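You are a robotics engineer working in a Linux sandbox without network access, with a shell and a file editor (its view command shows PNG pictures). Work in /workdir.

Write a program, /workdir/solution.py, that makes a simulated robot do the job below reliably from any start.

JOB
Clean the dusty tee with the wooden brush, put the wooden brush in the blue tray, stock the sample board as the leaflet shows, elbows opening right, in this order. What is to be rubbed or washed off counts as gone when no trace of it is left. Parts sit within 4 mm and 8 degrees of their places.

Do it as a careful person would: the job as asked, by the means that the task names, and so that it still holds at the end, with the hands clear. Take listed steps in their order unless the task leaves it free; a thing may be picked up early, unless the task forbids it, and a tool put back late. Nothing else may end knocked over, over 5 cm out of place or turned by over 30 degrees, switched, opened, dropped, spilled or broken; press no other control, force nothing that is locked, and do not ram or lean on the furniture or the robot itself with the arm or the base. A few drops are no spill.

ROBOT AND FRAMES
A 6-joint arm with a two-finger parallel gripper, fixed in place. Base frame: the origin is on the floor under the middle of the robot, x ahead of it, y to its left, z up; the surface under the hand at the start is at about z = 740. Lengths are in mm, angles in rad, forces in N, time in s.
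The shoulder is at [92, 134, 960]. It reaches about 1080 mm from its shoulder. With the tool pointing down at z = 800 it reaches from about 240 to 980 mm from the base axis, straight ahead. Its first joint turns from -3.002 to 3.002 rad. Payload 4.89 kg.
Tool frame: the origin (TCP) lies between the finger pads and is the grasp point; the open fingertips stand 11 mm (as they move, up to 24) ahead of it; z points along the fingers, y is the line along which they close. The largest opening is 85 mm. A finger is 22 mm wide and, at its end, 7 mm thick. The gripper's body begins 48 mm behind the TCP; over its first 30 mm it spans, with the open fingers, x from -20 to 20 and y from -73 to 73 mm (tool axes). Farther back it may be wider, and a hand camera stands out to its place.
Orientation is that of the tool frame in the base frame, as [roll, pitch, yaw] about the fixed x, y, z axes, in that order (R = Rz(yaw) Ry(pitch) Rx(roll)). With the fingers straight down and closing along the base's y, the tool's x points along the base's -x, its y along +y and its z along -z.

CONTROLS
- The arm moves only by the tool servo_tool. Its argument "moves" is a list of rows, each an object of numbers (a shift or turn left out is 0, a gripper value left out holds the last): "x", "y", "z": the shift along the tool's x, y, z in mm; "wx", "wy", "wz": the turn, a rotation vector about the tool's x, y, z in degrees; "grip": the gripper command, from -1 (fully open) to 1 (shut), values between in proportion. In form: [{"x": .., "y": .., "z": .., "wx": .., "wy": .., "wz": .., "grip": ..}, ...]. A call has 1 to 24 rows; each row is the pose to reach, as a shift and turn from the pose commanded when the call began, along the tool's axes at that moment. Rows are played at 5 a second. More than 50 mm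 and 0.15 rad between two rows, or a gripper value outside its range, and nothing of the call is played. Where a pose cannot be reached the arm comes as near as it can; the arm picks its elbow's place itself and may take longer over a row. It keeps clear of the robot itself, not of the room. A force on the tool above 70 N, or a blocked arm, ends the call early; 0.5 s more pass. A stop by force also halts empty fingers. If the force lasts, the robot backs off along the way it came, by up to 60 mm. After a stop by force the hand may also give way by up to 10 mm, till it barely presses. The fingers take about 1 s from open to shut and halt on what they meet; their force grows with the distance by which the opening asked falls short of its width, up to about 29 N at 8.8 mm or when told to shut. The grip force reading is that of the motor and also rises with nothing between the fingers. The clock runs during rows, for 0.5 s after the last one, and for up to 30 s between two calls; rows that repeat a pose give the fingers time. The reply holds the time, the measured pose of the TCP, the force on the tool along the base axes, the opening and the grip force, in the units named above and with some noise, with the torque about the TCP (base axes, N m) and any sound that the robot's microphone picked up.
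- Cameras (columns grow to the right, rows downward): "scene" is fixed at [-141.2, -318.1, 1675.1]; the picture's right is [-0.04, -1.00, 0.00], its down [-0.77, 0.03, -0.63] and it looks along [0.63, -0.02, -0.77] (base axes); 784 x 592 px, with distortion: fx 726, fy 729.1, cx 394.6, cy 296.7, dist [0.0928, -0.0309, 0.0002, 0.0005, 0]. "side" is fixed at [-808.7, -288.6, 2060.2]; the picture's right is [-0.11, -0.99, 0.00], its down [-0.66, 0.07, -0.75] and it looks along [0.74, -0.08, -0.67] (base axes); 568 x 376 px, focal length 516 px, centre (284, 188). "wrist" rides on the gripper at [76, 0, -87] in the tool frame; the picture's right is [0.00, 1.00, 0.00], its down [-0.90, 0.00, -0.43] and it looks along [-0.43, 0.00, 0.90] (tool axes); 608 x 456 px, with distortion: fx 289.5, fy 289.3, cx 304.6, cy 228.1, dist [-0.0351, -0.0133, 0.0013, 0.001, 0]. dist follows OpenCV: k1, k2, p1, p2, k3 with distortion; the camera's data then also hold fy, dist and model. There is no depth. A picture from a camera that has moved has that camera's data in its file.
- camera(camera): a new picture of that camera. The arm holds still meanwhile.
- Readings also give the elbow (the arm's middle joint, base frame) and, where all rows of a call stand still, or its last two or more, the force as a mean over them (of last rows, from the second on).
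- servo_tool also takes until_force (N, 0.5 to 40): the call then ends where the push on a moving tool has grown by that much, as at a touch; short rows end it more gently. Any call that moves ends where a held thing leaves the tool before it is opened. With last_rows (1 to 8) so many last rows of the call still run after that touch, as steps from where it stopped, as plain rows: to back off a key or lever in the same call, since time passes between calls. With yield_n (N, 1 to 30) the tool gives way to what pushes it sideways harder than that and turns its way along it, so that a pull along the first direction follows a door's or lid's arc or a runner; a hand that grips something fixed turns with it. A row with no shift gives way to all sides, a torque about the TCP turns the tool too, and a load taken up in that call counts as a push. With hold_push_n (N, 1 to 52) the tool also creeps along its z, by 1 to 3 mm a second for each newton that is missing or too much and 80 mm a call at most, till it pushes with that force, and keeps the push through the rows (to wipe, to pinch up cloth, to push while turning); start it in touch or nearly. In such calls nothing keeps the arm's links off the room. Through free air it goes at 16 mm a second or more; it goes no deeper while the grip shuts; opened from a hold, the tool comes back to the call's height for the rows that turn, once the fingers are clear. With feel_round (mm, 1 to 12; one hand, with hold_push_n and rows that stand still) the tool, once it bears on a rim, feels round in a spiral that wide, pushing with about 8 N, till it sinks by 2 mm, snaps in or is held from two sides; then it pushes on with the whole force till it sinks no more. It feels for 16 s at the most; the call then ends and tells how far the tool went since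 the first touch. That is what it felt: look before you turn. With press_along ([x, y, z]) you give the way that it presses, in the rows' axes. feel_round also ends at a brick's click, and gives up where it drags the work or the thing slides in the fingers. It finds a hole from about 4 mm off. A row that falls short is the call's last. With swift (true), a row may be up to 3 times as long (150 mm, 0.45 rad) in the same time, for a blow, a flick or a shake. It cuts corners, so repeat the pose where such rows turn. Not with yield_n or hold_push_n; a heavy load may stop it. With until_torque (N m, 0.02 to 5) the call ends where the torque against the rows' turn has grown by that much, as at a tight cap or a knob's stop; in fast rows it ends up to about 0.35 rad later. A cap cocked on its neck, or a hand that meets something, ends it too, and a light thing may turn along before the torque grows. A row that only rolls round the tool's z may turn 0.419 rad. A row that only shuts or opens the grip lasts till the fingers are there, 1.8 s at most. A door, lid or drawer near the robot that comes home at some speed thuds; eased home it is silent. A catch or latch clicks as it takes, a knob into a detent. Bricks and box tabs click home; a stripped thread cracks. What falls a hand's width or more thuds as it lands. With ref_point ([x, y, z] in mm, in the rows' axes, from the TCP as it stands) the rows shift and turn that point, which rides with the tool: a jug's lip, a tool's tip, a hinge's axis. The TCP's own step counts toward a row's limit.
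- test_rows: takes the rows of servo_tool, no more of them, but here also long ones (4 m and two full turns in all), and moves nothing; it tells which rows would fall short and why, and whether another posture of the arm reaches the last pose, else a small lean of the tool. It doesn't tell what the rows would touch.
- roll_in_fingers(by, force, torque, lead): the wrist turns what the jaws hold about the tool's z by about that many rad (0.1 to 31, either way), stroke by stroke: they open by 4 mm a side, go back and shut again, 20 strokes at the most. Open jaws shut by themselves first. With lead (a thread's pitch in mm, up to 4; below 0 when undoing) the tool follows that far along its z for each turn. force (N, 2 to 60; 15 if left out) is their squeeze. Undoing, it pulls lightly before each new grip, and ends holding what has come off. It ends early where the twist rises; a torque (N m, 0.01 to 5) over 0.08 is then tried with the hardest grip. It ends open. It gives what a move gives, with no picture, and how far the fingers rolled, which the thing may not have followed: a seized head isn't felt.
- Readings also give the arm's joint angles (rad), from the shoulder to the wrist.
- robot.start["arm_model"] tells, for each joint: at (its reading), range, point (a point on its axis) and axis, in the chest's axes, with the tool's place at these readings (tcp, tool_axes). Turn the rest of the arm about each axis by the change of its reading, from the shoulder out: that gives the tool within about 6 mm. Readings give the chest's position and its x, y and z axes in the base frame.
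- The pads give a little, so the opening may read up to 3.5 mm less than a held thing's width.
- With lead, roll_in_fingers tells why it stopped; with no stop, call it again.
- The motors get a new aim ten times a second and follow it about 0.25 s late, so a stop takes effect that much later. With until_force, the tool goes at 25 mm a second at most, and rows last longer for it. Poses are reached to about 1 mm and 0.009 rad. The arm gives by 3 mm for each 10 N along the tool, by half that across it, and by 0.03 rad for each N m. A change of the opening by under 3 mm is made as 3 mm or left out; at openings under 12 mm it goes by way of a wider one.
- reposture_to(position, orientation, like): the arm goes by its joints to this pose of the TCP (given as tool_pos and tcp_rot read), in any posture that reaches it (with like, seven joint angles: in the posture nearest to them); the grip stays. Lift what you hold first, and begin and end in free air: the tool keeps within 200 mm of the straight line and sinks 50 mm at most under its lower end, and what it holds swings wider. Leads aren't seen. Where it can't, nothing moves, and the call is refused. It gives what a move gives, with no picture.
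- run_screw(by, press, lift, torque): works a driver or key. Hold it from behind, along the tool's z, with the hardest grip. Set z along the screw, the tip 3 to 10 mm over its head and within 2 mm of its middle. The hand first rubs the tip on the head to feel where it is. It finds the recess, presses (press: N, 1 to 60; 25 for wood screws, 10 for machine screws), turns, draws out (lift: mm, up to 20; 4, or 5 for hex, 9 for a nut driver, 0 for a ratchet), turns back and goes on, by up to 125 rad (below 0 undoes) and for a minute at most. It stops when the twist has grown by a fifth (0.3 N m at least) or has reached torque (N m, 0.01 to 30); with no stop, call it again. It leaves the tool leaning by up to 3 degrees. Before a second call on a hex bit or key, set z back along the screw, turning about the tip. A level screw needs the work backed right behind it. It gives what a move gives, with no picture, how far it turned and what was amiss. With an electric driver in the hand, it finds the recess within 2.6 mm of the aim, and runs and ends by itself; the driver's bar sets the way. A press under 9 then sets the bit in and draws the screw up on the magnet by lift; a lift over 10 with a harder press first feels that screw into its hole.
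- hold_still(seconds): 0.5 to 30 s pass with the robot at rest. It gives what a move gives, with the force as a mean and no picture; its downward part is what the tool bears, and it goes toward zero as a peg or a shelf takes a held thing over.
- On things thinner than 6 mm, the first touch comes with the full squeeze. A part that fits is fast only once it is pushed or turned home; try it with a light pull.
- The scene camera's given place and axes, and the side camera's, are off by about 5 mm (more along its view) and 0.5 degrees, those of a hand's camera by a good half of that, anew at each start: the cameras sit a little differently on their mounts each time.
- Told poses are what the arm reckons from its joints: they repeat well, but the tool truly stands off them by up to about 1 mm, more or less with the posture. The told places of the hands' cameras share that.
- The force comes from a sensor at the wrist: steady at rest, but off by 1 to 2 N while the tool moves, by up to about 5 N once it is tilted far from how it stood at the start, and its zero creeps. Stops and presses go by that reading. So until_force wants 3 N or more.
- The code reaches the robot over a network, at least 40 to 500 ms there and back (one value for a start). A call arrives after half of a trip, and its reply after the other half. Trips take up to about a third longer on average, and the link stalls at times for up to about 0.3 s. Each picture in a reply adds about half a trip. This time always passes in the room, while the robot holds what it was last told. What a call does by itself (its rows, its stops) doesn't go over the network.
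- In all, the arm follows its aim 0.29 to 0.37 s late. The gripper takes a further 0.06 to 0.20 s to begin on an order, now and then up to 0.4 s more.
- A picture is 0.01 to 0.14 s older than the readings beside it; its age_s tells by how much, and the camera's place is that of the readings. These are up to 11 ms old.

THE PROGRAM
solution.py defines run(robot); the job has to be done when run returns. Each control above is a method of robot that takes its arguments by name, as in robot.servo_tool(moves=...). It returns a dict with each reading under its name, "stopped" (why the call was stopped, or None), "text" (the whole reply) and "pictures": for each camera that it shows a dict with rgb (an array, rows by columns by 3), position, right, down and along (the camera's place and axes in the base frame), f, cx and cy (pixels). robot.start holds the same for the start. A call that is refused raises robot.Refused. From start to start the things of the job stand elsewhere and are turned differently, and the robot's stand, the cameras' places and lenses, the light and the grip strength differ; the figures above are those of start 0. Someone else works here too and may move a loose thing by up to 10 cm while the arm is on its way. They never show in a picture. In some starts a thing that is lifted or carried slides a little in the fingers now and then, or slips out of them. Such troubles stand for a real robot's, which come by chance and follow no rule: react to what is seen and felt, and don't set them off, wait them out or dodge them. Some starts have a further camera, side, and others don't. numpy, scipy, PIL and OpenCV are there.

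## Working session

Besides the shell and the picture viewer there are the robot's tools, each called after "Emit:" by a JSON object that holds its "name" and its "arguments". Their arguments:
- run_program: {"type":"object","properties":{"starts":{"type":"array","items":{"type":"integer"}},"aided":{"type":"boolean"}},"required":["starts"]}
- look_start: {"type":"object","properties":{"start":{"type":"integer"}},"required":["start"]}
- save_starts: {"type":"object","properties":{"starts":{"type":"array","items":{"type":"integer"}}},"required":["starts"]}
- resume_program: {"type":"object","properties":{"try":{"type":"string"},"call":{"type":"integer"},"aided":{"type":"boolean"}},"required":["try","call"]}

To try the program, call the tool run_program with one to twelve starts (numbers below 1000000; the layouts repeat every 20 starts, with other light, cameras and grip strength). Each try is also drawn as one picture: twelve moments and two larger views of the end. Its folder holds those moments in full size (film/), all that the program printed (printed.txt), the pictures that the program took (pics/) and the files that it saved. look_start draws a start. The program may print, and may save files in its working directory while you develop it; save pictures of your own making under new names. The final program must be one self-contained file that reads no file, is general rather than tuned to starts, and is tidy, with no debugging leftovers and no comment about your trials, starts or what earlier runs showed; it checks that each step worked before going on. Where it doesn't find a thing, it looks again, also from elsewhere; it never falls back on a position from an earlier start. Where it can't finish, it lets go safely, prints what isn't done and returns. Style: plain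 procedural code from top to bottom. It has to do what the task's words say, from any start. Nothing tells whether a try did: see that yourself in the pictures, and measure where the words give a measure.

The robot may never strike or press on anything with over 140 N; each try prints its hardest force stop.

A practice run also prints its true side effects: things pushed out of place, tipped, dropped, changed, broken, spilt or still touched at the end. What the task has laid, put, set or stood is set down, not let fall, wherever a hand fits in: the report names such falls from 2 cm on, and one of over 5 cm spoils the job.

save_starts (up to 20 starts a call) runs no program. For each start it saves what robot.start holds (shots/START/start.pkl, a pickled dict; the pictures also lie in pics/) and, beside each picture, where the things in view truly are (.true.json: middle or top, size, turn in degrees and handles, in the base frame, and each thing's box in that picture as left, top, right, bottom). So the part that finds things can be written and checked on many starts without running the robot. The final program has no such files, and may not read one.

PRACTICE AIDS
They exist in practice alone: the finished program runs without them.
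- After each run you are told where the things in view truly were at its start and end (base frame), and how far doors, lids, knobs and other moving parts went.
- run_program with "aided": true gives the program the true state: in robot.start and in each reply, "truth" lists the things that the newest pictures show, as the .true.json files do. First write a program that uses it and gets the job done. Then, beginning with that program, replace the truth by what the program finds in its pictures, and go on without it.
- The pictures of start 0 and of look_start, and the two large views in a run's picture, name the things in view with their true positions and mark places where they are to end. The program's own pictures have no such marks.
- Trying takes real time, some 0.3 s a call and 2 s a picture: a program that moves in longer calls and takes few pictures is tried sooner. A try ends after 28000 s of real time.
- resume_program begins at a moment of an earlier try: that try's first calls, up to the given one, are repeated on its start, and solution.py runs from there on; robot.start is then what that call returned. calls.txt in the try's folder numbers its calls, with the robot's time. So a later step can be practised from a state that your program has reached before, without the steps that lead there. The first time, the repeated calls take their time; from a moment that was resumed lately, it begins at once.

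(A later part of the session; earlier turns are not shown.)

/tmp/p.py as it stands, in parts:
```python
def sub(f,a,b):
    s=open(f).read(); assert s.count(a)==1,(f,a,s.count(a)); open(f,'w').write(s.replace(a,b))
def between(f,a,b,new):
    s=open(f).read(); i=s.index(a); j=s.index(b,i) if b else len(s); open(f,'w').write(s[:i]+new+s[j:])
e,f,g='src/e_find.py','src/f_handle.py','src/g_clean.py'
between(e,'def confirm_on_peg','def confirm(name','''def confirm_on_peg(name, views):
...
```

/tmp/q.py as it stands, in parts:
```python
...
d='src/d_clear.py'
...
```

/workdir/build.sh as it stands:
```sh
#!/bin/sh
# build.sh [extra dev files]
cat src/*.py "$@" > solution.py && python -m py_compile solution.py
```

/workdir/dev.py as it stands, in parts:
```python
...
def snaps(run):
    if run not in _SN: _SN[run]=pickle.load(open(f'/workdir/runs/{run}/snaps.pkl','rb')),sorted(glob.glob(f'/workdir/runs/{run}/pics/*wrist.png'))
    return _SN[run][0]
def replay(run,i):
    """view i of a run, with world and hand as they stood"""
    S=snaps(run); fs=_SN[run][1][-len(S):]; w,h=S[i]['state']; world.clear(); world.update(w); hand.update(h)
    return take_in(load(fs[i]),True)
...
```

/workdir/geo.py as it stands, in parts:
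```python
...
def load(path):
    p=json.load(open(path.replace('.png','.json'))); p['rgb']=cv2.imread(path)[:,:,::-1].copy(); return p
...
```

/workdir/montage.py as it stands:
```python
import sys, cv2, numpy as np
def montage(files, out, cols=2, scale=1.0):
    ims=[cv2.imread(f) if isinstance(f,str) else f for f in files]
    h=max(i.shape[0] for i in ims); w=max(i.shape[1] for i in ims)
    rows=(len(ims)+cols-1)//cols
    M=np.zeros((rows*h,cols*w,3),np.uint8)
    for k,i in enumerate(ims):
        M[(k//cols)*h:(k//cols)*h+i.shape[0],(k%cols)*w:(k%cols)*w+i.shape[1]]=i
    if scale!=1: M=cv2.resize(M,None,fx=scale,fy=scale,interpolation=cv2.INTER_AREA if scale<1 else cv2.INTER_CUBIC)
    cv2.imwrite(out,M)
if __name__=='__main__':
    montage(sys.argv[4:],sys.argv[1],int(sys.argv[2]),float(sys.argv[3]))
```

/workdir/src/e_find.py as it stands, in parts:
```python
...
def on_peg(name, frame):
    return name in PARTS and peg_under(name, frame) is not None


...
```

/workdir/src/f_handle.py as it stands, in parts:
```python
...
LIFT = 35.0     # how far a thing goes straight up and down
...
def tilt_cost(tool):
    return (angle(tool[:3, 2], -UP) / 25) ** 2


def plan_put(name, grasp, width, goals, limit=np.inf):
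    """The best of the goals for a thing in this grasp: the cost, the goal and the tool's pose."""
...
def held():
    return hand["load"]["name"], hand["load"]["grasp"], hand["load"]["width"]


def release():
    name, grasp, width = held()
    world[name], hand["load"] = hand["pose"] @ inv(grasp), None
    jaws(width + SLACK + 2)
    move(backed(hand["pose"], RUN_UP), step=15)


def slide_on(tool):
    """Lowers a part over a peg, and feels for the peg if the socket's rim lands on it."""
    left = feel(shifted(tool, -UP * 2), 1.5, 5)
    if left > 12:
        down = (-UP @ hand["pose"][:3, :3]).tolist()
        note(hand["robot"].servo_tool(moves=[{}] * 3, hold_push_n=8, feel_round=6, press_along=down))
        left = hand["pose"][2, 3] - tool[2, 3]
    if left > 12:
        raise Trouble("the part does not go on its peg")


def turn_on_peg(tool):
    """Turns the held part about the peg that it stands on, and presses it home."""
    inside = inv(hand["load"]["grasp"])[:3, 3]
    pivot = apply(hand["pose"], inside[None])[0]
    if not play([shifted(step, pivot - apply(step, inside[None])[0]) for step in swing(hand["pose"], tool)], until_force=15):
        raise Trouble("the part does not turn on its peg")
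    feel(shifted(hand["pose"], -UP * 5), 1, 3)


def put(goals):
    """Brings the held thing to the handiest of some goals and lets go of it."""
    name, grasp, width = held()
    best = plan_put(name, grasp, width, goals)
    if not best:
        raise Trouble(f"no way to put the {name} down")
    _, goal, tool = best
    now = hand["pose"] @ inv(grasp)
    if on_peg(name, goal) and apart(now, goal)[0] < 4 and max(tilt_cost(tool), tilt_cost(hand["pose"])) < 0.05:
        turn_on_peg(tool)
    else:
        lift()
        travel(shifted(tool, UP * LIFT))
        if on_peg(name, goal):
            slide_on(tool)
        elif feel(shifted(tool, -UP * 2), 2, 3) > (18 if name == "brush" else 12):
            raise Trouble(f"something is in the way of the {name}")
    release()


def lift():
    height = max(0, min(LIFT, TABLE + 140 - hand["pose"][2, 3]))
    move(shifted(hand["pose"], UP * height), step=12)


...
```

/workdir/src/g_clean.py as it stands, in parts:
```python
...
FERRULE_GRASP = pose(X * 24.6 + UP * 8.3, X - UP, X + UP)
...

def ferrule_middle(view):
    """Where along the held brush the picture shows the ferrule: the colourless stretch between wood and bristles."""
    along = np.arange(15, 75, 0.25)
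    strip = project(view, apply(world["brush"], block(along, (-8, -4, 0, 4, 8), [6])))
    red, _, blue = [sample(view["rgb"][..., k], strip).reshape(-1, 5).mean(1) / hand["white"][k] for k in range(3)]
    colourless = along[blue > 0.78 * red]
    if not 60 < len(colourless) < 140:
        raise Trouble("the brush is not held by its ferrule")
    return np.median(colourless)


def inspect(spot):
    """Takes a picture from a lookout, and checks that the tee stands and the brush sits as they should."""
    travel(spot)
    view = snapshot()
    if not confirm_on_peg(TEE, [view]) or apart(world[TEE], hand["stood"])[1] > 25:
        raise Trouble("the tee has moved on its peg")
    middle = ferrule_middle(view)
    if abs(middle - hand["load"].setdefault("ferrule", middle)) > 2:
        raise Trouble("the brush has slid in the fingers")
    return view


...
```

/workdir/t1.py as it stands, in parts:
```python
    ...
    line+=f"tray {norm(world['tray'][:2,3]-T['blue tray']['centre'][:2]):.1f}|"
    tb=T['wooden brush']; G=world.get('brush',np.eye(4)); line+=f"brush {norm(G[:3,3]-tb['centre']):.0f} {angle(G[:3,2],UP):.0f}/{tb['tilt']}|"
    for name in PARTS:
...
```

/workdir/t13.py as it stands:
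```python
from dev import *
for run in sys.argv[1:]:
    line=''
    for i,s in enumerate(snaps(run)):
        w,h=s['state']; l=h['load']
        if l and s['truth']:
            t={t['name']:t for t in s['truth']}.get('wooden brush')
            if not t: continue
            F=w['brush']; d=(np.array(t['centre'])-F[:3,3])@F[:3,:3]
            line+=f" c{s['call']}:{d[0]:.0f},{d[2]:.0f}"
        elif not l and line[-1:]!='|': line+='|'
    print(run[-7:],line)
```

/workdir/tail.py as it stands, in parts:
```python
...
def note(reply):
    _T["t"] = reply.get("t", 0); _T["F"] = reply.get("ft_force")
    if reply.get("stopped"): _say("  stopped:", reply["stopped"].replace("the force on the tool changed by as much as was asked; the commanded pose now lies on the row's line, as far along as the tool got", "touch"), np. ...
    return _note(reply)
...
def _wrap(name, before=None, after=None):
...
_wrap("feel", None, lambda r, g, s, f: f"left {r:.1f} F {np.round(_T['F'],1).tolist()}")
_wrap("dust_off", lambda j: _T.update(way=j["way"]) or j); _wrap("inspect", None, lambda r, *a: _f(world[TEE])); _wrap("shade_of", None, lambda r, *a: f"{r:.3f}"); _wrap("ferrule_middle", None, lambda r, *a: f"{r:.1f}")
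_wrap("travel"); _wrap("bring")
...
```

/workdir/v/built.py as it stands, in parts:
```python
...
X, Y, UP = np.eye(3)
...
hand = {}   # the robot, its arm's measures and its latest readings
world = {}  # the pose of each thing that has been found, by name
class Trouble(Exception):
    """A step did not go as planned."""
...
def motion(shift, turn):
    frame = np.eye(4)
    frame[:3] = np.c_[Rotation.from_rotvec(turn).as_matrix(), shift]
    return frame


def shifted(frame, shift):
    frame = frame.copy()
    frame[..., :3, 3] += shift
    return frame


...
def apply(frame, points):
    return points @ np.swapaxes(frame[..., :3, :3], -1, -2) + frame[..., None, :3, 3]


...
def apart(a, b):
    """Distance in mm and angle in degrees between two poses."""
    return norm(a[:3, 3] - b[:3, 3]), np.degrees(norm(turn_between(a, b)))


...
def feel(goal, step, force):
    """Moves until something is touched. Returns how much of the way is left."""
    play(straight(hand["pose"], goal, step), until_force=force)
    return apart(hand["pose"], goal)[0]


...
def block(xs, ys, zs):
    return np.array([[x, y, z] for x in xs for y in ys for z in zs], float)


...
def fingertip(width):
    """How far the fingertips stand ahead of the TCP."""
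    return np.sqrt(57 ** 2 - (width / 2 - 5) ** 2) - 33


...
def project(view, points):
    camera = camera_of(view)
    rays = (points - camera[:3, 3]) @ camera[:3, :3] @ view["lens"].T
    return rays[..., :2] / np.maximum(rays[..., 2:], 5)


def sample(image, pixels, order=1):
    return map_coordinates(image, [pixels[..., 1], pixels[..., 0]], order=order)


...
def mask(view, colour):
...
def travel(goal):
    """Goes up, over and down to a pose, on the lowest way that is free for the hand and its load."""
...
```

```bash
cd /workdir && for s in 12 33 17; do echo == $s; grep -B3 -A7 "in the way" runs/046_start$s/log.txt | grep -v "touch\|let_go\|put $\|--" | sed -E 's/ up\[.*//; s/ c[0-9]+ p[0-9]+//' | cut -c1-75 | tr '\n' ';' | cut -c1-1100; echo; done; python t13.py 046_start{12,33,17,7} | sed -E 's/ c[0-9]+:/ /g'
```

```text
== 12
[480] feel -> left 25.0 F [1.6, 1.1, 0.4];[480] TROUBLE in put something is in the way of the brush;[480] TROUBLE in put no way to put the brush down;[482] feel -> left 49.7 F [1.9, 0.6, 3.5];[513] take_stock ;[513] take_stock -> ['board', 'leaflet', 'tray', 'large tee', 'large elbow';[524] locate -> brush [719.7, -471.6, 778.0] x43.2;[986] feel -> left 27.3 F [-0.3, -0.6, 0.9];[986] TROUBLE in put something is in the way of the brush;[990] feel -> left 27.6 F [-1.3, -1.0, 0.7];[990] TROUBLE in put something is in the way of the brush;[990] TROUBLE in put no way to put the brush down;[993] feel -> left 51.3 F [-0.8, -0.6, 0.6];[1007] locate -> tray [406.3, -738.7, 740.0] x142.7;[1031] take_stock ;[1031] take_stock -> ['board', 'leaflet', 'tray', 'large tee', 'large elbow;

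== 33
[753] feel -> left 26.9 F [0.7, -0.7, 0.6];[753] TROUBLE in put something is in the way of the brush;[753] TROUBLE in put no way to put the brush down;[756] feel -> left 49.5 F [1.0, -0.6, 2.4];[789] take_stock ;[789] take_stock -> ['board', 'leaflet', 'tray', 'large tee', 'large elbow';[801] locate -> brush [806.3, -349.8, 778.0] x-79.1;[1094] feel -> left 26.1 F [0.7, -0.8, 0.2];[1094] TROUBLE in put something is in the way of the brush;[1101] feel -> left 16.4 F [0.6, -1.1, -0.3];[1104] put -> ;[1118] locate -> tray [397.0, -627.9, 740.0] x-34.2;[1127] locate -> brush [807.8, -352.7, 778.0] x-81.1;

== 17
[666] feel -> left 26.7 F [1.0, -1.8, -0.2];[666] TROUBLE in put something is in the way of the brush;[666] TROUBLE in put no way to put the brush down;[668] feel -> left 68.1 F [1.1, -2.0, -0.2];[701] take_stock ;[701] take_stock -> ['board', 'leaflet', 'tray', 'large tee', 'large elbow';[713] locate -> brush [770.6, -308.0, 778.0] x-78.2;

start12 | 1,-2 0,-5 1,-4 1,-8| 1,-0 0,-1 -0,-0 1,-2 2,-2 2,-5 3,-5 4,-9| -1,-0 -1,0 0,-4 1,-5 0,-6 1,-8 1,-8 1,-8 2,-11 2,-12 3,-12 3,-13 3,-12 3,-13 3,-13|
start33 | 0,-3 1,-3 1,-3 1,-3| -1,-4 0,-8 1,-8 0,-8 1,-9 3,-12 4,-14 3,-14 6,-17| -0,-5 -0,-5 0,-6 1,-9 1,-9 5,-12| -0,0 2,-4 2,-7 2,-8 2,-8 2,-8 2,-7 2,-8 2,-7 2,-8 2,-7|
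start17 | 1,-0 2,-0 1,-0 1,-1| 1,-0 5,-4| 1,-1 1,-1 1,-4 2,-5 1,-5 1,-5 1,-5 3,-12 2,-11 2,-12 2,-11 3,-11 3,-12 3,-12 4,-13| 1,-1 2,-1 1,-1 2,-5 1,-4| 0,0 1,-1 1,-3 1,-3|
_start7 | 1,0 1,-1 1,-4 2,-4| 1,-1 1,-1 1,0 1,-4 2,-4 1,-4 1,-4| 2,-3 2,-3 1,-3 2,-3 2,-4 2,-4 2,-4 4,-8 4,-8 4,-9 4,-8 6,-17 6,-16 6,-16| 1,-1 1,-0 2,-4|
```

```bash
cd /workdir && for s in 7 12 25 33 14 17; do echo -n "$s:"; grep -E "dust_off|shade_of" runs/046_start$s/log.txt | sed -E 's/.*dust_off.*array\(\[(.*)\]\).*/|\1|/; s/.*shade_of -> 0?\.?//; s/[. ]//g; s/-0/0/g' | tr '\n' ' '; echo; done; cat > t20.py <<'E'
from dev import *
def feats(view):
    along = np.arange(15, 135, 0.25)
    strip = project(view, apply(world["brush"], block(along, np.arange(-8,9,2), [6])))
    red, green, blue = [sample(view["rgb"][..., k], strip).reshape(len(along), -1) / hand["white"][k] for k in range(3)]
    m=(blue.mean(1) > 0.78 * red.mean(1))&(along<75)
    y=sample(mask(view,'yellow'),strip,0).reshape(len(along),-1).mean(1)
    tip=80+y[along>80].sum()/4
    return np.median(along[m]), tip, m.sum()/4
R=[]
for run in sys.argv[1:]:
    ref=None
    for i,s in enumerate(snaps(run)):
        w,h=s['state']; l=h['load']
        if l and 'inspect' in s['tags'][:3]:
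            t={t['name']:t for t in s['truth']}.get('wooden brush')
            v=replay(run,i); F=w['brush']; d=(np.array(t['centre'])-F[:3,3])@F[:3,:3]; f=np.array(feats(v))
            nom=np.degrees(np.arcsin(F[2,0])); pit=min((t['tilt']-nom,-t['tilt']-nom,180-t['tilt']-nom,t['tilt']-180-nom),key=lambda a:abs(a+d[2]*1.2))
            if ref is None: ref=f
            R.append([*f,*(f-ref),d[0],d[2],pit,int(run.split('start')[1]),i])
        elif not l: ref=None
np.save(f'v/feat_{sys.argv[1]}.npy',R)
E
(python t20.py 045_start{0,7,11,12} 046_start7 & python t20.py 046_start{12,25,33,14,17}; wait); python - <<'E'
import numpy as np,glob
R=np.vstack([np.load(f) for f in glob.glob('/workdir/v/feat_*.npy')])
import matplotlib; matplotlib.use('Agg'); import matplotlib.pyplot as P
f,a=P.subplots(1,3,figsize=(13,4)); a[0].scatter(R[:,8],R[:,7],s=6); a[0].set_xlabel('pitch'); a[0].set_ylabel('dz')
a[1].scatter(R[:,8],R[:,1]-R[:,0],c=R[:,9],s=6); a[1].set_ylabel('tip-mid'); a[2].scatter(R[:,8],R[:,2],c=R[:,9],s=6); a[2].set_ylabel('len'); P.tight_layout(); P.savefig('/workdir/v/a.png',dpi=80)
E
```

```text
7:|0,0,-1| 203 122 142 139 |0,1,0| 436 309 340 342 343 |0,-1,0| 263 |0,-1,0| 264 274 273 283 271 283 281 265 |1,0,0| 172 102 113 120 |-1,0,0| 205 139 |-1,0,0| 122 139 141 
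12:|0,0,-1| 215 135 123 110 |0,1,0| 492 385 393 369 389 |0,-1,0| 255 294 |0,-1,0| |0,-1,0| 294 286 286 288 283 284 290 |1,0,0| 176 084 095 091 |-1,0,0| 191 103 105 117 
25:|0,0,-1| 176 105 096 077 |0,1,0| 322 302 311 308 313 308 304 301 311 |0,-1,0| 381 332 332 328 318 |1,0,0| 262 155 164 165 |-1,0,0| 055 037 039 039 
33:|0,0,-1| 092 071 073 073 |0,1,0| 372 338 352 324 330 330 323 |0,-1,0| 448 |0,-1,0| 395 397 410 408 396 |0,-1,0| 417 412 421 |1,0,0| 272 175 162 178 |-1,0,0| 081 060 053 061 
14:|0,0,-1| 126 077 066 084 |0,1,0| 338 292 292 284 290 |0,-1,0| 438 394 355 381 376 |1,0,0| 242 153 150 146 |-1,0,0| 148 098 091 080 
17:|0,0,-1| 152 106 105 106 |0,1,0| 444 |0,1,0| 392 412 409 411 401 414 408 414 |0,-1,0| 366 318 322 314 322 310 |1,0,0| |1,0,0| 093 056 064 051 |-1,0,0| |-1,0,0| 219 159 159 157 Traceback (most recent call last):
  File "<stdin>", line 3, in <module>
ModuleNotFoundError: No module named 'matplotlib'
```

```bash
cd /workdir && python - <<'E'
import numpy as np,glob
R=np.vstack([np.load(f) for f in glob.glob('/workdir/v/feat_*.npy')])
print(len(R), 'pitch vs dz', np.polyfit(R[:,7],R[:,8],1).round(2))
for a,b in ((-5,1.5),(1.5,4),(4,7),(7,10),(10,14),(14,18),(18,40)):
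    Q=R[(R[:,8]>a)&(R[:,8]<=b)]
    if len(Q): print(a,b,len(Q),'tip-mid',np.percentile(Q[:,1]-Q[:,0],[0,5,50,95,100]).round(1),'rel',np.percentile(Q[:,4]-Q[:,3],[0,5,50,95,100]).round(1),'len',np.percentile(Q[:,2],[5,50,95]).round(1),'dmid',np.percentile(Q[:,3],[5,50,95]).round(1))
E
```

```text
283 pitch vs dz [-0.94  0.14]
-5 1.5 138 tip-mid [56.2 59.4 60.3 61.3 61.6] rel [-2.2 -1.6 -0.4  0.3  1.8] len [23.2 24.5 25.2] dmid [-0.8  0.1  2. ]
1.5 4 15 tip-mid [58.3 59.7 61.9 62.9 62.9] rel [-1.4 -1.2  0.4  2.3  2.4] len [24.  24.5 25.2] dmid [-0.5  0.1  2.3]
4 7 46 tip-mid [56.2 58.8 62.5 64.3 64.8] rel [-2.7 -0.6  1.3  2.9  3. ] len [24.  24.8 25.2] dmid [-0.7  0.   3.8]
7 10 25 tip-mid [59.8 61.  64.2 65.2 66.2] rel [1.4 1.7 2.4 4.6 4.9] len [23.5 24.5 25. ] dmid [-0.1  0.9  1.8]
10 14 26 tip-mid [57.1 58.  65.7 68.7 69.5] rel [0.9 1.7 4.6 8.  8.7] len [23.4 24.1 24.9] dmid [-0.2  1.4  9.1]
14 18 20 tip-mid [65.5 65.6 67.1 68.7 70.4] rel [4.1 4.4 5.5 7.3 9.7] len [23.5 23.8 24.8] dmid [-0.6  4.6  8.9]
18 40 13 tip-mid [62.3 62.8 66.6 67.1 67.2] rel [0.8 1.4 5.8 6.3 6.5] len [22.9 23.  24.1] dmid [3.8 7.  7.4]
```

```bash
cd /workdir && cat > /tmp/q.py <<'E'
exec(open('/tmp/p.py').read().split("e,f,g=")[0]); e,f,g='src/e_find.py','src/f_handle.py','src/g_clean.py'
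between(g,'def ferrule_middle','def inspect','''def brush_marks(view):
    """Where along the held brush's nominal axis the picture shows the ferrule's middle and the bristles' tips."""
    along = np.arange(15, 125, 0.25)
    strip = project(view, apply(world["brush"], block(along, range(-8, 9, 2), [6]))).reshape(len(along), -1, 2)
    red, _, blue = [sample(view["rgb"][..., k], strip).mean(1) / hand["white"][k] for k in range(3)]
    colourless = along[(blue > 0.78 * red) & (along < 75)]
    if not 60 < len(colourless) < 140:
        raise Trouble("the brush is not held by its ferrule")
    return np.median(colourless), 80 + sample(mask(view, "yellow"), strip[along > 80], 0).mean(1).sum() / 4


''')
sub(g,'''    middle = ferrule_middle(view)
    if abs(middle - hand["load"].setdefault("ferrule", middle)) > 2:
        raise Trouble("the brush has slid in the fingers")
''','''    ferrule, tips = brush_marks(view)
    if abs(ferrule - hand["load"].setdefault("ferrule", ferrule)) > 2.5 or tips - ferrule > 65.5:
        raise Trouble("the brush has slid or drooped in the fingers")
''')
between(f,'def put(goals)','def lift','''def allow_for_droop(sag):
    """Corrects the grasp of a brush whose long end hangs this much lower than was thought."""
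    grasp = hand["load"]["grasp"]
    pivot = X * apply(grasp, UP[None] * fingertip(hand["width"]))[0, 0]
    hand["load"]["grasp"] = shifted(motion(0 * UP, Y * np.sign(pivot[0]) * sag / 125) @ shifted(grasp, -pivot), pivot)


def put(goals):
    """Brings the held thing to the handiest of some goals and lets go of it."""
    for attempt in range(3):
        name, grasp, width = held()
        best = plan_put(name, grasp, width, goals)
        if not best:
            raise Trouble(f"no way to put the {name} down")
        _, goal, tool = best
        there = apart(hand["pose"] @ inv(grasp), goal)[0] < 4
        if there and on_peg(name, goal) and max(tilt_cost(tool), tilt_cost(hand["pose"])) < 0.05:
            turn_on_peg(tool)
            return release()
        lift()
        travel(shifted(tool, UP * LIFT))
        left = slide_on(tool) if on_peg(name, goal) else feel(shifted(tool, -UP * 2), 2, 3)
        if left < 12:
            return release()
        if name != "brush" or attempt == 2:
            raise Trouble(f"something is in the way of the {name}")
        allow_for_droop(left - 2)


''')
between(f,'def slide_on','def turn_on_peg','''def slide_on(tool):
    """Lowers a part over a peg, feeling for the peg if the socket's rim lands on it. Returns the way that is left."""
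    if feel(shifted(tool, -UP * 2), 1.5, 5) > 12:
        down = (-UP @ hand["pose"][:3, :3]).tolist()
        note(hand["robot"].servo_tool(moves=[{}] * 3, hold_push_n=8, feel_round=6, press_along=down))
    return hand["pose"][2, 3] - tool[2, 3]


''')
sub('tail.py','''_wrap("ferrule_middle", None, lambda r, *a: f"{r:.1f}")''','''_wrap("brush_marks", None, lambda r, *a: f"{r[0]:.1f} {r[1]-r[0]:.1f}")''')
E
python /tmp/q.py; python - <<'E'
from dev import *
hand.update(width=40,load={'grasp':FERRULE_GRASP}); allow_for_droop(25)
B=FERRULE_GRASP@inv(hand['load']['grasp'])  # where the brush is now thought to be, in the nominal frame
print(apply(B,np.array([[-80.,0,0],[40,0,0],[99,0,0]])).round(1))
E
```

```text
[[-77.6   0.  -23.9]
 [ 40.    0.   -0. ]
 [ 97.8   0.   11.7]]
```

```bash
cd /workdir && ./build.sh tail.py && cat > t21.py <<'E'
from dev import *
for d in sorted(glob.glob('runs/04[4-9]_start*')):
    run=d[5:]; first={}; out={}; touched=set()
    S=snaps(run)
    if not S or not S[0]['truth']: continue
    s0=int(run.split('start')[1])
    if s0<20:
        for f in glob.glob(f'shots/{s0}/pics/*.true.json'):
            J=json.load(open(f)); J=J if isinstance(J,list) else J.get('things',[])
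            for t in J:
                if 'centre' in t: first.setdefault(t['name'],np.array(t['centre']))
    for i,s in enumerate(S):
        for t in s['truth']:
            if 'centre' not in t: continue
            c=np.array(t['centre']); n=t['name']
            if n in first and n not in out and norm(c-first[n])>6: out[n]=f"{n}@{i}:{norm(c-first[n]):.0f}" if c[2]<768 and abs(c[2]-first[n][2])<4 else ''
            first.setdefault(n,c)
    print(run[-10:],len(first),[v for v in out.values() if v],end='; ')
E
python t21.py
```

```text
44_start10 10 []; 44_start11 10 []; 44_start12 10 []; 44_start13 10 []; 044_start4 10 []; 044_start5 10 []; 044_start6 10 []; 044_start7 10 ['large sample elbow@56:10']; 044_start8 10 []; 044_start9 10 []; 045_start0 11 []; 45_start11 11 ['large sample tee@88:597']; 45_start12 11 ['wooden brush@15:373']; 045_start7 11 ['large sample tee@97:436']; 46_start12 11 []; 46_start14 11 []; 46_start17 11 ['large sample tee@118:513']; 46_start25 11 []; 46_start33 11 []; 046_start7 11 ['large sample tee@100:436']; 
```

```bash
cd /workdir && ls runs/046_start17 runs/046_start17/film; cat runs/046_start17/printed.txt | head -3
```

```text
runs/046_start17:
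calls.txt
film
film.png
log.txt
pics
printed.txt
snaps.pkl
solution.py
states.pkl
world.pkl

runs/046_start17/film:
00_0s.png
01_57s.png
02_95s.png
03_160s.png
04_225s.png
05_361s.png
06_505s.png
07_735s.png
08_860s.png
09_1058s.png
10_1255s.png
11_1520s.png
TROUBLE 356 inspect the brush has slid in the fingers
TROUBLE 652 inspect the brush has slid in the fingers
TROUBLE 666 put something is in the way of the brush
```

Emit:
{"name": "run_program", "arguments": {"starts": [101,102,103,104,106,108,109,110,115,116,118,119]}}

```text
start 101: the program ran to its end; ended at 1580 s after 749 calls; force stops 0; side effects: none; picture: runs/047_start101/film.png
truly, at the start (base frame, mm): wooden brush middle [633.0, -574.0, 757.0], turned 90.0 degrees; dusty tee middle [533.0, -380.0, 753.0], turned -117.0 degrees; sample tray top [356.0, -643.0, 744.0], turned -119.0 degrees; large sample tee middle [878.0, -103.0, 756.0], turned -23.0 degrees; large sample elbow middle [579.0, -270.0, 756.0], turned -120.0 degrees; small sample coupler middle [649.0, -190.0, 753.0], turned -24.0 degrees; small sample elbow middle [733.0, -145.0, 753.0], turned -114.0 degrees; blue tray middle [356.0, -643.0, 750.0], turned -119.0 degrees
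truly, at the end (base frame, mm): wooden brush middle [367.0, -650.0, 750.0], turned -29.0 degrees; dusty tee middle [757.0, -319.0, 779.0], turned -136.0 degrees; sample tray top [356.0, -643.0, 744.0], turned -119.0 degrees; large sample tee middle [776.0, -409.0, 783.0], turned 45.0 degrees; large sample elbow middle [684.0, -502.0, 783.0], turned 38.0 degrees; small sample coupler middle [679.0, -397.0, 777.0], turned 169.0 degrees; small sample elbow middle [599.0, -477.0, 779.0], turned 37.0 degrees; brush rest middle [491.0, -567.0, 750.0], turned -35.0 degrees; sample board leaflet middle [916.0, -646.0, 873.0], turned -134.0 degrees; blue tray middle [356.0, -643.0, 750.0], turned -119.0 degrees
TROUBLE 447 inspect the brush has slid or drooped in the fingers
TROUBLE 597 inspect the brush has slid or drooped in the fingers
TROUBLE 807 inspect the brush has slid or drooped in the fingers
TROUBLE 894 travel the brush slipped
TROUBLE 1372 put the arm fell short of a pose
Done: the tee is brushed, the brush is in the tray and the board is stocked.
end t 1580 calls 749 pics 192 real 815

start 102: the program ran to its end; ended at 1711 s after 797 calls; force stops 0; side effects: none; picture: runs/047_start102/film.png
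truly, at the start (base frame, mm): wooden brush middle [513.0, -447.0, 763.0], turned -52.0 degrees; dusty tee middle [485.0, -285.0, 753.0], turned 45.0 degrees; sample tray top [398.0, -562.0, 744.0], turned -133.0 degrees; large sample tee middle [889.0, -150.0, 756.0], turned -31.0 degrees; large sample elbow middle [549.0, -224.0, 756.0], turned -130.0 degrees; small sample coupler middle [637.0, -81.0, 753.0], turned -66.0 degrees; small sample elbow middle [715.0, -11.0, 753.0], turned -179.0 degrees; brush rest middle [462.0, -404.0, 750.0], turned -30.0 degrees; blue tray middle [398.0, -562.0, 750.0], turned -133.0 degrees
truly, at the end (base frame, mm): wooden brush middle [408.0, -570.0, 750.0], turned -43.0 degrees; dusty tee middle [757.0, -177.0, 779.0], turned 45.0 degrees; sample tray top [398.0, -562.0, 744.0], turned -133.0 degrees; large sample tee middle [777.0, -267.0, 783.0], turned 45.0 degrees; large sample elbow middle [685.0, -360.0, 783.0], turned -134.0 degrees; small sample coupler middle [679.0, -255.0, 777.0], turned -125.0 degrees; small sample elbow middle [599.0, -336.0, 779.0], turned 39.0 degrees; sample board leaflet middle [848.0, -489.0, 873.0], turned -131.0 degrees; brush rest middle [462.0, -404.0, 750.0], turned -30.0 degrees; blue tray middle [398.0, -562.0, 750.0], turned -133.0 degrees
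TROUBLE 462 inspect the brush has slid or drooped in the fingers
TROUBLE 596 inspect the brush has slid or drooped in the fingers
TROUBLE 740 inspect the brush has slid or drooped in the fingers
TROUBLE 854 inspect the brush has slid or drooped in the fingers
TROUBLE 944 inspect the brush has slid or drooped in the fingers
TROUBLE 950 travel the brush slipped
Done: the tee is brushed, the brush is in the tray and the board is stocked.
end t 1711 calls 797 pics 203 real 861

start 103: the program ran to its end; ended at 1479 s after 745 calls; force stops 0; side effects: none; picture: runs/047_start103/film.png
truly, at the start (base frame, mm): wooden brush middle [334.0, -429.0, 761.0], turned 96.0 degrees; dusty tee middle [517.0, -315.0, 753.0], turned 90.0 degrees; sample tray top [354.0, -529.0, 744.0], turned -126.0 degrees; large sample tee middle [890.0, -171.0, 756.0], turned -52.0 degrees; large sample elbow middle [569.0, -199.0, 756.0], turned 67.0 degrees; small sample coupler middle [653.0, -135.0, 753.0], turned -63.0 degrees; small sample elbow middle [745.0, -31.0, 753.0], turned 96.0 degrees
truly, at the end (base frame, mm): wooden brush middle [367.0, -533.0, 750.0], turned 144.0 degrees; dusty tee middle [757.0, -248.0, 779.0], turned 45.0 degrees; sample tray top [358.0, -524.0, 744.0], turned -125.0 degrees; large sample tee middle [777.0, -337.0, 783.0], turned 46.0 degrees; large sample elbow middle [684.0, -430.0, 783.0], turned -134.0 degrees; small sample coupler middle [680.0, -326.0, 777.0], turned -132.0 degrees; small sample elbow middle [599.0, -406.0, 779.0], turned 39.0 degrees; sample board leaflet middle [842.0, -602.0, 873.0], turned -125.0 degrees; brush rest middle [416.0, -430.0, 750.0], turned -26.0 degrees; blue tray middle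 [358.0, -524.0, 750.0], turned -125.0 degrees
TROUBLE 62 pick the fingers met something beside the brush
TROUBLE 81 pick the fingers met something beside the brush
TROUBLE 302 inspect the brush has slid or drooped in the fingers
TROUBLE 575 inspect the brush has slid or drooped in the fingers
TROUBLE 629 travel the brush slipped
TROUBLE 629 put no way to put the brush down
TROUBLE 629 put no way to put the brush down
TROUBLE 711 inspect the brush has slid or drooped in the fingers
TROUBLE 1033 travel the brush slipped
TROUBLE 1204 pick the large elbow has moved
Done: the tee is brushed, the brush is in the tray and the board is stocked.
end t 1479 calls 745 pics 195 real 772

start 104: the program ran to its end; ended at 1340 s after 614 calls; force stops 0; side effects: none; picture: runs/047_start104/film.png
truly, at the start (base frame, mm): wooden brush middle [494.0, -599.0, 753.0], turned 80.0 degrees; dusty tee middle [387.0, -378.0, 753.0], turned 177.0 degrees; sample tray top [338.0, -694.0, 744.0], turned -131.0 degrees; large sample tee middle [902.0, -280.0, 756.0], turned 176.0 degrees; large sample elbow middle [472.0, -295.0, 756.0], turned 169.0 degrees; small sample coupler middle [591.0, -252.0, 753.0], turned -10.0 degrees; small sample elbow middle [736.0, -109.0, 753.0], turned 116.0 degrees
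truly, at the end (base frame, mm): wooden brush middle [348.0, -702.0, 750.0], turned 139.0 degrees; dusty tee middle [686.0, -318.0, 779.0], turned -135.0 degrees; sample tray top [338.0, -694.0, 744.0], turned -131.0 degrees; large sample tee middle [706.0, -409.0, 783.0], turned 44.0 degrees; large sample elbow middle [614.0, -501.0, 783.0], turned -134.0 degrees; small sample coupler middle [609.0, -397.0, 777.0], turned -18.0 degrees; small sample elbow middle [528.0, -477.0, 779.0], turned 37.0 degrees; sample board leaflet middle [759.0, -649.0, 873.0], turned -135.0 degrees; brush rest middle [386.0, -559.0, 750.0], turned -28.0 degrees; blue tray middle [338.0, -694.0, 750.0], turned -131.0 degrees
TROUBLE 440 inspect the brush has slid or drooped in the fingers
Done: the tee is brushed, the brush is in the tray and the board is stocked.
end t 1340 calls 614 pics 152 real 686

start 106: the program ran to its end; ended at 2005 s after 857 calls; force stops 0; side effects: none; picture: runs/047_start106/film.png
truly, at the start (base frame, mm): wooden brush middle [600.0, -498.0, 760.0], turned -75.0 degrees; dusty tee middle [463.0, -364.0, 753.0], turned -21.0 degrees; sample tray top [427.0, -590.0, 744.0], turned -135.0 degrees; large sample tee middle [947.0, -183.0, 756.0], turned -75.0 degrees; large sample elbow middle [651.0, -280.0, 756.0], turned -91.0 degrees; small sample coupler middle [669.0, -175.0, 753.0], turned -67.0 degrees; small sample elbow middle [749.0, -78.0, 753.0], turned -117.0 degrees
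truly, at the end (base frame, mm): wooden brush middle [435.0, -599.0, 750.0], turned -46.0 degrees; dusty tee middle [792.0, -283.0, 779.0], turned -135.0 degrees; sample tray top [427.0, -590.0, 744.0], turned -135.0 degrees; large sample tee middle [811.0, -373.0, 783.0], turned 45.0 degrees; large sample elbow middle [719.0, -466.0, 783.0], turned 37.0 degrees; small sample coupler middle [714.0, -362.0, 777.0], turned 35.0 degrees; small sample elbow middle [634.0, -442.0, 779.0], turned 38.0 degrees; brush rest middle [530.0, -515.0, 750.0], turned -46.0 degrees; sample board leaflet middle [975.0, -507.0, 873.0], turned -136.0 degrees; blue tray middle [427.0, -590.0, 750.0], turned -135.0 degrees
TROUBLE 240 travel the brush slipped
TROUBLE 240 put no way to put the brush down
TROUBLE 240 put no way to put the brush down
TROUBLE 309 put the brush slipped
TROUBLE 666 inspect the tee has moved on its peg
TROUBLE 763 inspect the tee has moved on its peg
TROUBLE 858 inspect the brush has slid or drooped in the fingers
TROUBLE 953 inspect the brush has slid or drooped in the fingers
TROUBLE 1254 brush_socket the bristles do not get into a socket
TROUBLE 1319 put no way to put the brush down
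TROUBLE 1319 put no way to put the brush down
Done: the tee is brushed, the brush is in the tray and the board is stocked.
end t 2005 calls 857 pics 224 real 950

start 108: the program ran to its end; ended at 446 s after 229 calls; force stops 0; side effects: none; picture: runs/047_start108/film.png
truly, at the start (base frame, mm): wooden brush middle [484.0, -471.0, 758.0], turned 26.0 degrees; dusty tee middle [444.0, -315.0, 753.0], turned 64.0 degrees; sample tray top [408.0, -540.0, 744.0], turned -143.0 degrees; large sample tee middle [913.0, -92.0, 756.0], turned -103.0 degrees; large sample elbow middle [635.0, -223.0, 756.0], turned -167.0 degrees; small sample coupler middle [703.0, -102.0, 753.0], turned -74.0 degrees; small sample elbow middle [743.0, -1.0, 753.0], turned 139.0 degrees
truly, at the end (base frame, mm): wooden brush middle [721.0, -328.0, 778.0], turned 100.0 degrees; dusty tee middle [444.0, -315.0, 753.0], turned 64.0 degrees; sample tray top [408.0, -540.0, 744.0], turned -143.0 degrees; large sample tee middle [913.0, -92.0, 756.0], turned -103.0 degrees; large sample elbow middle [635.0, -223.0, 756.0], turned -167.0 degrees; small sample coupler middle [703.0, -102.0, 753.0], turned -74.0 degrees; small sample elbow middle [743.0, -1.0, 753.0], turned 139.0 degrees; sample board leaflet middle [970.0, -466.0, 873.0], turned -144.0 degrees; brush rest middle [498.0, -467.0, 750.0], turned -43.0 degrees
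TROUBLE 442 bring the brush does not get to its place (None)
Not done: cleaning the tee, putting the brush in the tray, stocking the board, the last check (the brush does not get to its place (None)).
end t 446 calls 229 pics 59 real 241

start 109: the program ran to its end; ended at 1882 s after 802 calls; force stops 0; side effects: none; picture: runs/047_start109/film.png
truly, at the start (base frame, mm): wooden brush middle [594.0, -564.0, 756.0], turned -71.0 degrees; dusty tee middle [449.0, -381.0, 753.0], turned -46.0 degrees; sample tray top [390.0, -700.0, 744.0], turned -161.0 degrees; large sample tee middle [813.0, -156.0, 756.0], turned -178.0 degrees; large sample elbow middle [549.0, -304.0, 756.0], turned -81.0 degrees; small sample coupler middle [623.0, -194.0, 753.0], turned -28.0 degrees; small sample elbow middle [756.0, -66.0, 753.0], turned -44.0 degrees
truly, at the end (base frame, mm): wooden brush middle [394.0, -710.0, 750.0], turned -71.0 degrees; dusty tee middle [757.0, -319.0, 779.0], turned -134.0 degrees; sample tray top [390.0, -700.0, 744.0], turned -161.0 degrees; large sample tee middle [777.0, -409.0, 783.0], turned 47.0 degrees; large sample elbow middle [684.0, -502.0, 783.0], turned -133.0 degrees; small sample coupler middle [679.0, -397.0, 777.0], turned -16.0 degrees; small sample elbow middle [600.0, -477.0, 779.0], turned 38.0 degrees; brush rest middle [491.0, -567.0, 750.0], turned -35.0 degrees; sample board leaflet middle [906.0, -583.0, 873.0], turned -137.0 degrees; blue tray middle [390.0, -700.0, 750.0], turned -161.0 degrees
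TROUBLE 242 travel the brush slipped
TROUBLE 242 put no way to put the brush down
TROUBLE 242 put no way to put the brush down
TROUBLE 602 inspect the brush has slid or drooped in the fingers
TROUBLE 731 inspect the brush has slid or drooped in the fingers
TROUBLE 737 feel the brush slipped
TROUBLE 1206 inspect the brush has slid or drooped in the fingers
Done: the tee is brushed, the brush is in the tray and the board is stocked.
end t 1882 calls 802 pics 206 real 907

start 110: the program ran to its end; ended at 1968 s after 854 calls; force stops 0; side effects: none; picture: runs/047_start110/film.png
truly, at the start (base frame, mm): wooden brush middle [474.0, -506.0, 762.0], turned -137.0 degrees; dusty tee middle [447.0, -238.0, 753.0], turned -161.0 degrees; sample tray top [420.0, -547.0, 744.0], turned -132.0 degrees; large sample tee middle [824.0, 94.0, 756.0], turned 65.0 degrees; large sample elbow middle [500.0, -117.0, 756.0], turned -33.0 degrees; small sample coupler middle [585.0, -45.0, 753.0], turned -72.0 degrees; small sample elbow middle [778.0, -14.0, 753.0], turned 139.0 degrees; blue tray middle [420.0, -547.0, 750.0], turned -132.0 degrees; brush rest middle [456.0, -390.0, 750.0], turned -35.0 degrees
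truly, at the end (base frame, mm): wooden brush middle [733.0, -198.0, 778.0], turned -79.0 degrees; dusty tee middle [573.0, -291.0, 779.0], turned -1.0 degrees; sample tray top [420.0, -547.0, 744.0], turned -132.0 degrees; large sample tee middle [824.0, 94.0, 756.0], turned 65.0 degrees; large sample elbow middle [500.0, -117.0, 756.0], turned -33.0 degrees; small sample coupler middle [585.0, -45.0, 753.0], turned -72.0 degrees; small sample elbow middle [778.0, -14.0, 753.0], turned 139.0 degrees; sample board leaflet middle [790.0, -453.0, 873.0], turned -125.0 degrees; brush rest middle [456.0, -390.0, 750.0], turned -35.0 degrees
TROUBLE 579 inspect the tee has moved on its peg
TROUBLE 651 inspect the tee has moved on its peg
TROUBLE 723 inspect the tee has moved on its peg
TROUBLE 794 inspect the tee has moved on its peg
TROUBLE 866 inspect the tee has moved on its peg
TROUBLE 938 inspect the tee has moved on its peg
TROUBLE 1010 inspect the tee has moved on its peg
TROUBLE 1081 inspect the tee has moved on its peg
TROUBLE 1153 inspect the tee has moved on its peg
TROUBLE 1224 inspect the tee has moved on its peg
TROUBLE 1296 inspect the tee has moved on its peg
TROUBLE 1368 inspect the tee has moved on its peg
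TROUBLE 1440 inspect the tee has moved on its peg
TROUBLE 1512 inspect the tee has moved on its peg
TROUBLE 1584 inspect the tee has moved on its peg
TROUBLE 1655 inspect the tee has moved on its peg
TROUBLE 1726 inspect the tee has moved on its peg
TROUBLE 1798 inspect the tee has moved on its peg
TROUBLE 1869 inspect the tee has moved on its peg
TROUBLE 1941 inspect the tee has moved on its peg
Not done: cleaning the tee, putting the brush in the tray, stocking the board, the last check (the tee has moved on its peg).
end t 1968 calls 854 pics 208 real 931

start 115: the program ran to its end; ended at 180 s after 68 calls; force stops 0; side effects: none; picture: runs/047_start115/film.png
truly, at the start (base frame, mm): wooden brush middle [504.0, -512.0, 765.0], turned 16.0 degrees; dusty tee middle [517.0, -144.0, 753.0], turned 143.0 degrees; sample tray top [453.0, -551.0, 744.0], turned -132.0 degrees; large sample tee middle [862.0, 42.0, 756.0], turned 145.0 degrees; large sample elbow middle [568.0, -228.0, 756.0], turned -152.0 degrees; small sample coupler middle [612.0, -109.0, 753.0], turned -4.0 degrees; small sample elbow middle [744.0, -23.0, 753.0], turned -54.0 degrees
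truly, at the end (base frame, mm): wooden brush middle [770.0, -229.0, 778.0], turned -78.0 degrees; dusty tee middle [605.0, -339.0, 791.0], turned 63.0 degrees; sample tray top [453.0, -551.0, 744.0], turned -132.0 degrees; large sample tee middle [862.0, 42.0, 756.0], turned 145.0 degrees; large sample elbow middle [568.0, -228.0, 756.0], turned -152.0 degrees; small sample coupler middle [612.0, -109.0, 753.0], turned -4.0 degrees; small sample elbow middle [744.0, -23.0, 753.0], turned -54.0 degrees; brush rest middle [523.0, -457.0, 750.0], turned -32.0 degrees; blue tray middle [453.0, -551.0, 750.0], turned -132.0 degrees; sample board leaflet middle [841.0, -475.0, 873.0], turned -137.0 degrees
TROUBLE 171 put the arm fell short of a pose
TROUBLE 174 let_go the arm fell short of a pose
Not done: cleaning the tee, putting the brush in the tray, stocking the board, the last check (the arm fell short of a pose).
TROUBLE 178 let_go the arm fell short of a pose
end t 180 calls 68 pics 22 real 104

start 116: the program ran to its end; ended at 1556 s after 628 calls; force stops 0; side effects: none; picture: runs/047_start116/film.png
truly, at the start (base frame, mm): wooden brush middle [549.0, -556.0, 763.0], turned -125.0 degrees; dusty tee middle [446.0, -369.0, 753.0], turned 120.0 degrees; sample tray top [434.0, -618.0, 744.0], turned -124.0 degrees; large sample tee middle [1014.0, -279.0, 756.0], turned -61.0 degrees; large sample elbow middle [544.0, -214.0, 756.0], turned 173.0 degrees; small sample coupler middle [637.0, -189.0, 753.0], turned -25.0 degrees; small sample elbow middle [837.0, -119.0, 753.0], turned -174.0 degrees
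truly, at the end (base frame, mm): wooden brush middle [442.0, -626.0, 750.0], turned -34.0 degrees; dusty tee middle [757.0, -249.0, 779.0], turned 45.0 degrees; sample tray top [434.0, -618.0, 744.0], turned -124.0 degrees; large sample tee middle [776.0, -339.0, 783.0], turned 45.0 degrees; large sample elbow middle [683.0, -430.0, 783.0], turned -136.0 degrees; small sample coupler middle [679.0, -326.0, 777.0], turned 41.0 degrees; small sample elbow middle [599.0, -406.0, 779.0], turned -136.0 degrees; brush rest middle [492.0, -516.0, 750.0], turned -24.0 degrees; sample board leaflet middle [886.0, -605.0, 873.0], turned -131.0 degrees; blue tray middle [434.0, -618.0, 750.0], turned -124.0 degrees
TROUBLE 991 travel the brush slipped
Done: the tee is brushed, the brush is in the tray and the board is stocked.
end t 1556 calls 628 pics 157 real 748

start 118: the program ran to its end; ended at 1735 s after 749 calls; force stops 0; side effects: none; picture: runs/047_start118/film.png
truly, at the start (base frame, mm): wooden brush middle [488.0, -505.0, 758.0], turned -60.0 degrees; dusty tee middle [353.0, -367.0, 753.0], turned -84.0 degrees; sample tray top [270.0, -629.0, 744.0], turned -133.0 degrees; large sample tee middle [831.0, -207.0, 756.0], turned 44.0 degrees; large sample elbow middle [474.0, -241.0, 756.0], turned -103.0 degrees; small sample coupler middle [567.0, -163.0, 753.0], turned -57.0 degrees; small sample elbow middle [735.0, -104.0, 753.0], turned -167.0 degrees
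truly, at the end (base frame, mm): wooden brush middle [279.0, -635.0, 750.0], turned -42.0 degrees; dusty tee middle [651.0, -283.0, 779.0], turned -135.0 degrees; sample tray top [270.0, -629.0, 744.0], turned -133.0 degrees; large sample tee middle [670.0, -373.0, 783.0], turned 45.0 degrees; large sample elbow middle [577.0, -465.0, 783.0], turned 37.0 degrees; small sample coupler middle [573.0, -362.0, 777.0], turned 120.0 degrees; small sample elbow middle [493.0, -442.0, 779.0], turned 38.0 degrees; sample board leaflet middle [691.0, -639.0, 873.0], turned -137.0 degrees; brush rest middle [385.0, -532.0, 750.0], turned -35.0 degrees; blue tray middle [270.0, -629.0, 750.0], turned -133.0 degrees
TROUBLE 448 inspect the brush has slid or drooped in the fingers
TROUBLE 518 inspect the brush has slid or drooped in the fingers
TROUBLE 631 inspect the brush has slid or drooped in the fingers
TROUBLE 784 inspect the brush has slid or drooped in the fingers
TROUBLE 1013 inspect the brush has slid or drooped in the fingers
Done: the tee is brushed, the brush is in the tray and the board is stocked.
end t 1735 calls 749 pics 184 real 859

start 119: the program ran to its end; ended at 1228 s after 573 calls; force stops 0; side effects: none; picture: runs/047_start119/film.png
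truly, at the start (base frame, mm): wooden brush middle [426.0, -563.0, 764.0], turned 54.0 degrees; dusty tee middle [490.0, -366.0, 753.0], turned 87.0 degrees; sample tray top [347.0, -619.0, 744.0], turned -144.0 degrees; large sample tee middle [865.0, -208.0, 756.0], turned 138.0 degrees; large sample elbow middle [546.0, -253.0, 756.0], turned -41.0 degrees; small sample coupler middle [622.0, -212.0, 753.0], turned -29.0 degrees; small sample elbow middle [703.0, -112.0, 753.0], turned 109.0 degrees; brush rest middle [401.0, -510.0, 750.0], turned -48.0 degrees
truly, at the end (base frame, mm): wooden brush middle [354.0, -630.0, 750.0], turned 126.0 degrees; dusty tee middle [721.0, -284.0, 779.0], turned -135.0 degrees; sample tray top [347.0, -619.0, 744.0], turned -144.0 degrees; large sample tee middle [741.0, -373.0, 783.0], turned 45.0 degrees; large sample elbow middle [648.0, -465.0, 783.0], turned 37.0 degrees; small sample coupler middle [644.0, -361.0, 777.0], turned -16.0 degrees; small sample elbow middle [563.0, -441.0, 779.0], turned 37.0 degrees; sample board leaflet middle [833.0, -613.0, 873.0], turned -146.0 degrees; brush rest middle [401.0, -510.0, 750.0], turned -48.0 degrees; blue tray middle [347.0, -619.0, 750.0], turned -144.0 degrees
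Done: the tee is brushed, the brush is in the tray and the board is stocked.
end t 1228 calls 573 pics 140 real 649
```

```bash
cd /workdir; f(){ sed -E 's/ p[0-9]+\]/]/; s/the commanded pose.*one//' | cut -c1-${1:-130}; }; echo == 108; grep "locate" runs/047_start108/log.txt | sed -n '2,4p' | f; echo == 110; awk -F'[[ ]' '$2>480 && $2<660' runs/047_start110/log.txt | grep "inspect\|locate -> dusty\|dust_off" | f 100; echo == 115; tail -n +4 runs/047_start115/log.txt | grep -v "^ \|^Trace" | tail -12 | f; echo == 101;  grep -B5 -A6 "fell short" runs/047_start101/log.txt | f
```

```text
== 108
[94 c46] locate -> brush [719.5, -326.7, 778.0] x99.7 up[0.0, 0.0, 1.0]
[126 c63] locate -> brush [719.7, -326.8, 778.0] x99.3 up[0.0, 0.0, 1.0]
[159 c80] locate -> brush [719.7, -326.8, 778.0] x99.9 up[0.0, 0.0, 1.0]
== 110
[486 c221] inspect -> [573.0, -291.1, 791.1] x-175.4 up[0.0, 0.0, 1.0]
[486 c221] dust_off {'way': array([-0., -1., -0.]), 'rounds': 0, 'tries': 0}
[495 c224] inspect -> [573.0, -291.1, 791.1] x178.2 up[0.0, -0.0, 1.0]
[513 c231] inspect -> [573.0, -291.1, 791.1] x-179.4 up[0.0, -0.0, 1.0]
[531 c238] inspect -> [573.0, -291.1, 791.1] x-178.7 up[0.0, -0.0, 1.0]
[550 c245] inspect -> [573.0, -291.1, 791.1] x179.0 up[0.0, -0.0, 1.0]
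[568 c252] inspect -> [573.0, -291.1, 791.1] x179.5 up[0.0, -0.0, 1.0]
[568 c252] dust_off {'way': array([1., 0., 0.]), 'rounds': 0, 'tries': 0}
[579 c255] TROUBLE in inspect the tee has moved on its peg
[621 c275] locate -> dusty tee [573.0, -291.1, 791.1] x178.9 up[-0.0, 0.0, 1.0]
[638 c282] dust_off {'way': array([1., 0., 0.]), 'rounds': 0, 'tries': 0}
[651 c286] TROUBLE in inspect the tee has moved on its peg
== 115
[122 c52] pick dusty tee tilt 20 w 26.8
[134 c56] feel -> left 0.7 F [-0.5, 1.0, 1.5]
[136 c57] pick -> w 26.4
[136 c57] put 
[147 c60]   stopped: stopped in row 14: touch [-1.4, -4.2, -4.9] w 26.4
[147 c60] feel -> left 20.0 F [-1.4, -4.2, -4.9]
[166 c61] slide_on -> off [ 0.9  0.8 -0.2] w 26.4
[171 c63] TROUBLE in put the arm fell short of a pose
[171 c63] let_go 
[174 c65] TROUBLE in let_go the arm fell short of a pose
[174 c65] let_go 
[178 c67] TROUBLE in let_go the arm fell short of a pose
== 101
[1339 c626] pick -> w 26.6
[1339 c626] put 
[1349 c629]   stopped: stopped in row 15: touch [2.9, 3.2, -1.6] w 26.6
[1349 c629] feel -> left 18.8 F [2.9, 3.2, -1.6]
[1368 c630] slide_on -> off [0.3 1.2 0.1] w 26.6
[1372 c632] TROUBLE in put the arm fell short of a pose
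[1372 c632] let_go 
[1385 c641] locate -> dusty tee [755.5, -320.5, 791.1] x43.9 up[0.0, -0.0, 1.0]
[1393 c647] locate -> coupler [647.9, -191.3, 753.4] x66.0 up[0.0, -1.0, 0.0]
[1393 c647] pick coupler tilt 40 w 26.8
[1402 c651] feel -> left 0.3 F [0.1, -0.3, 1.0]
[1404 c652] pick -> w 26.6
```

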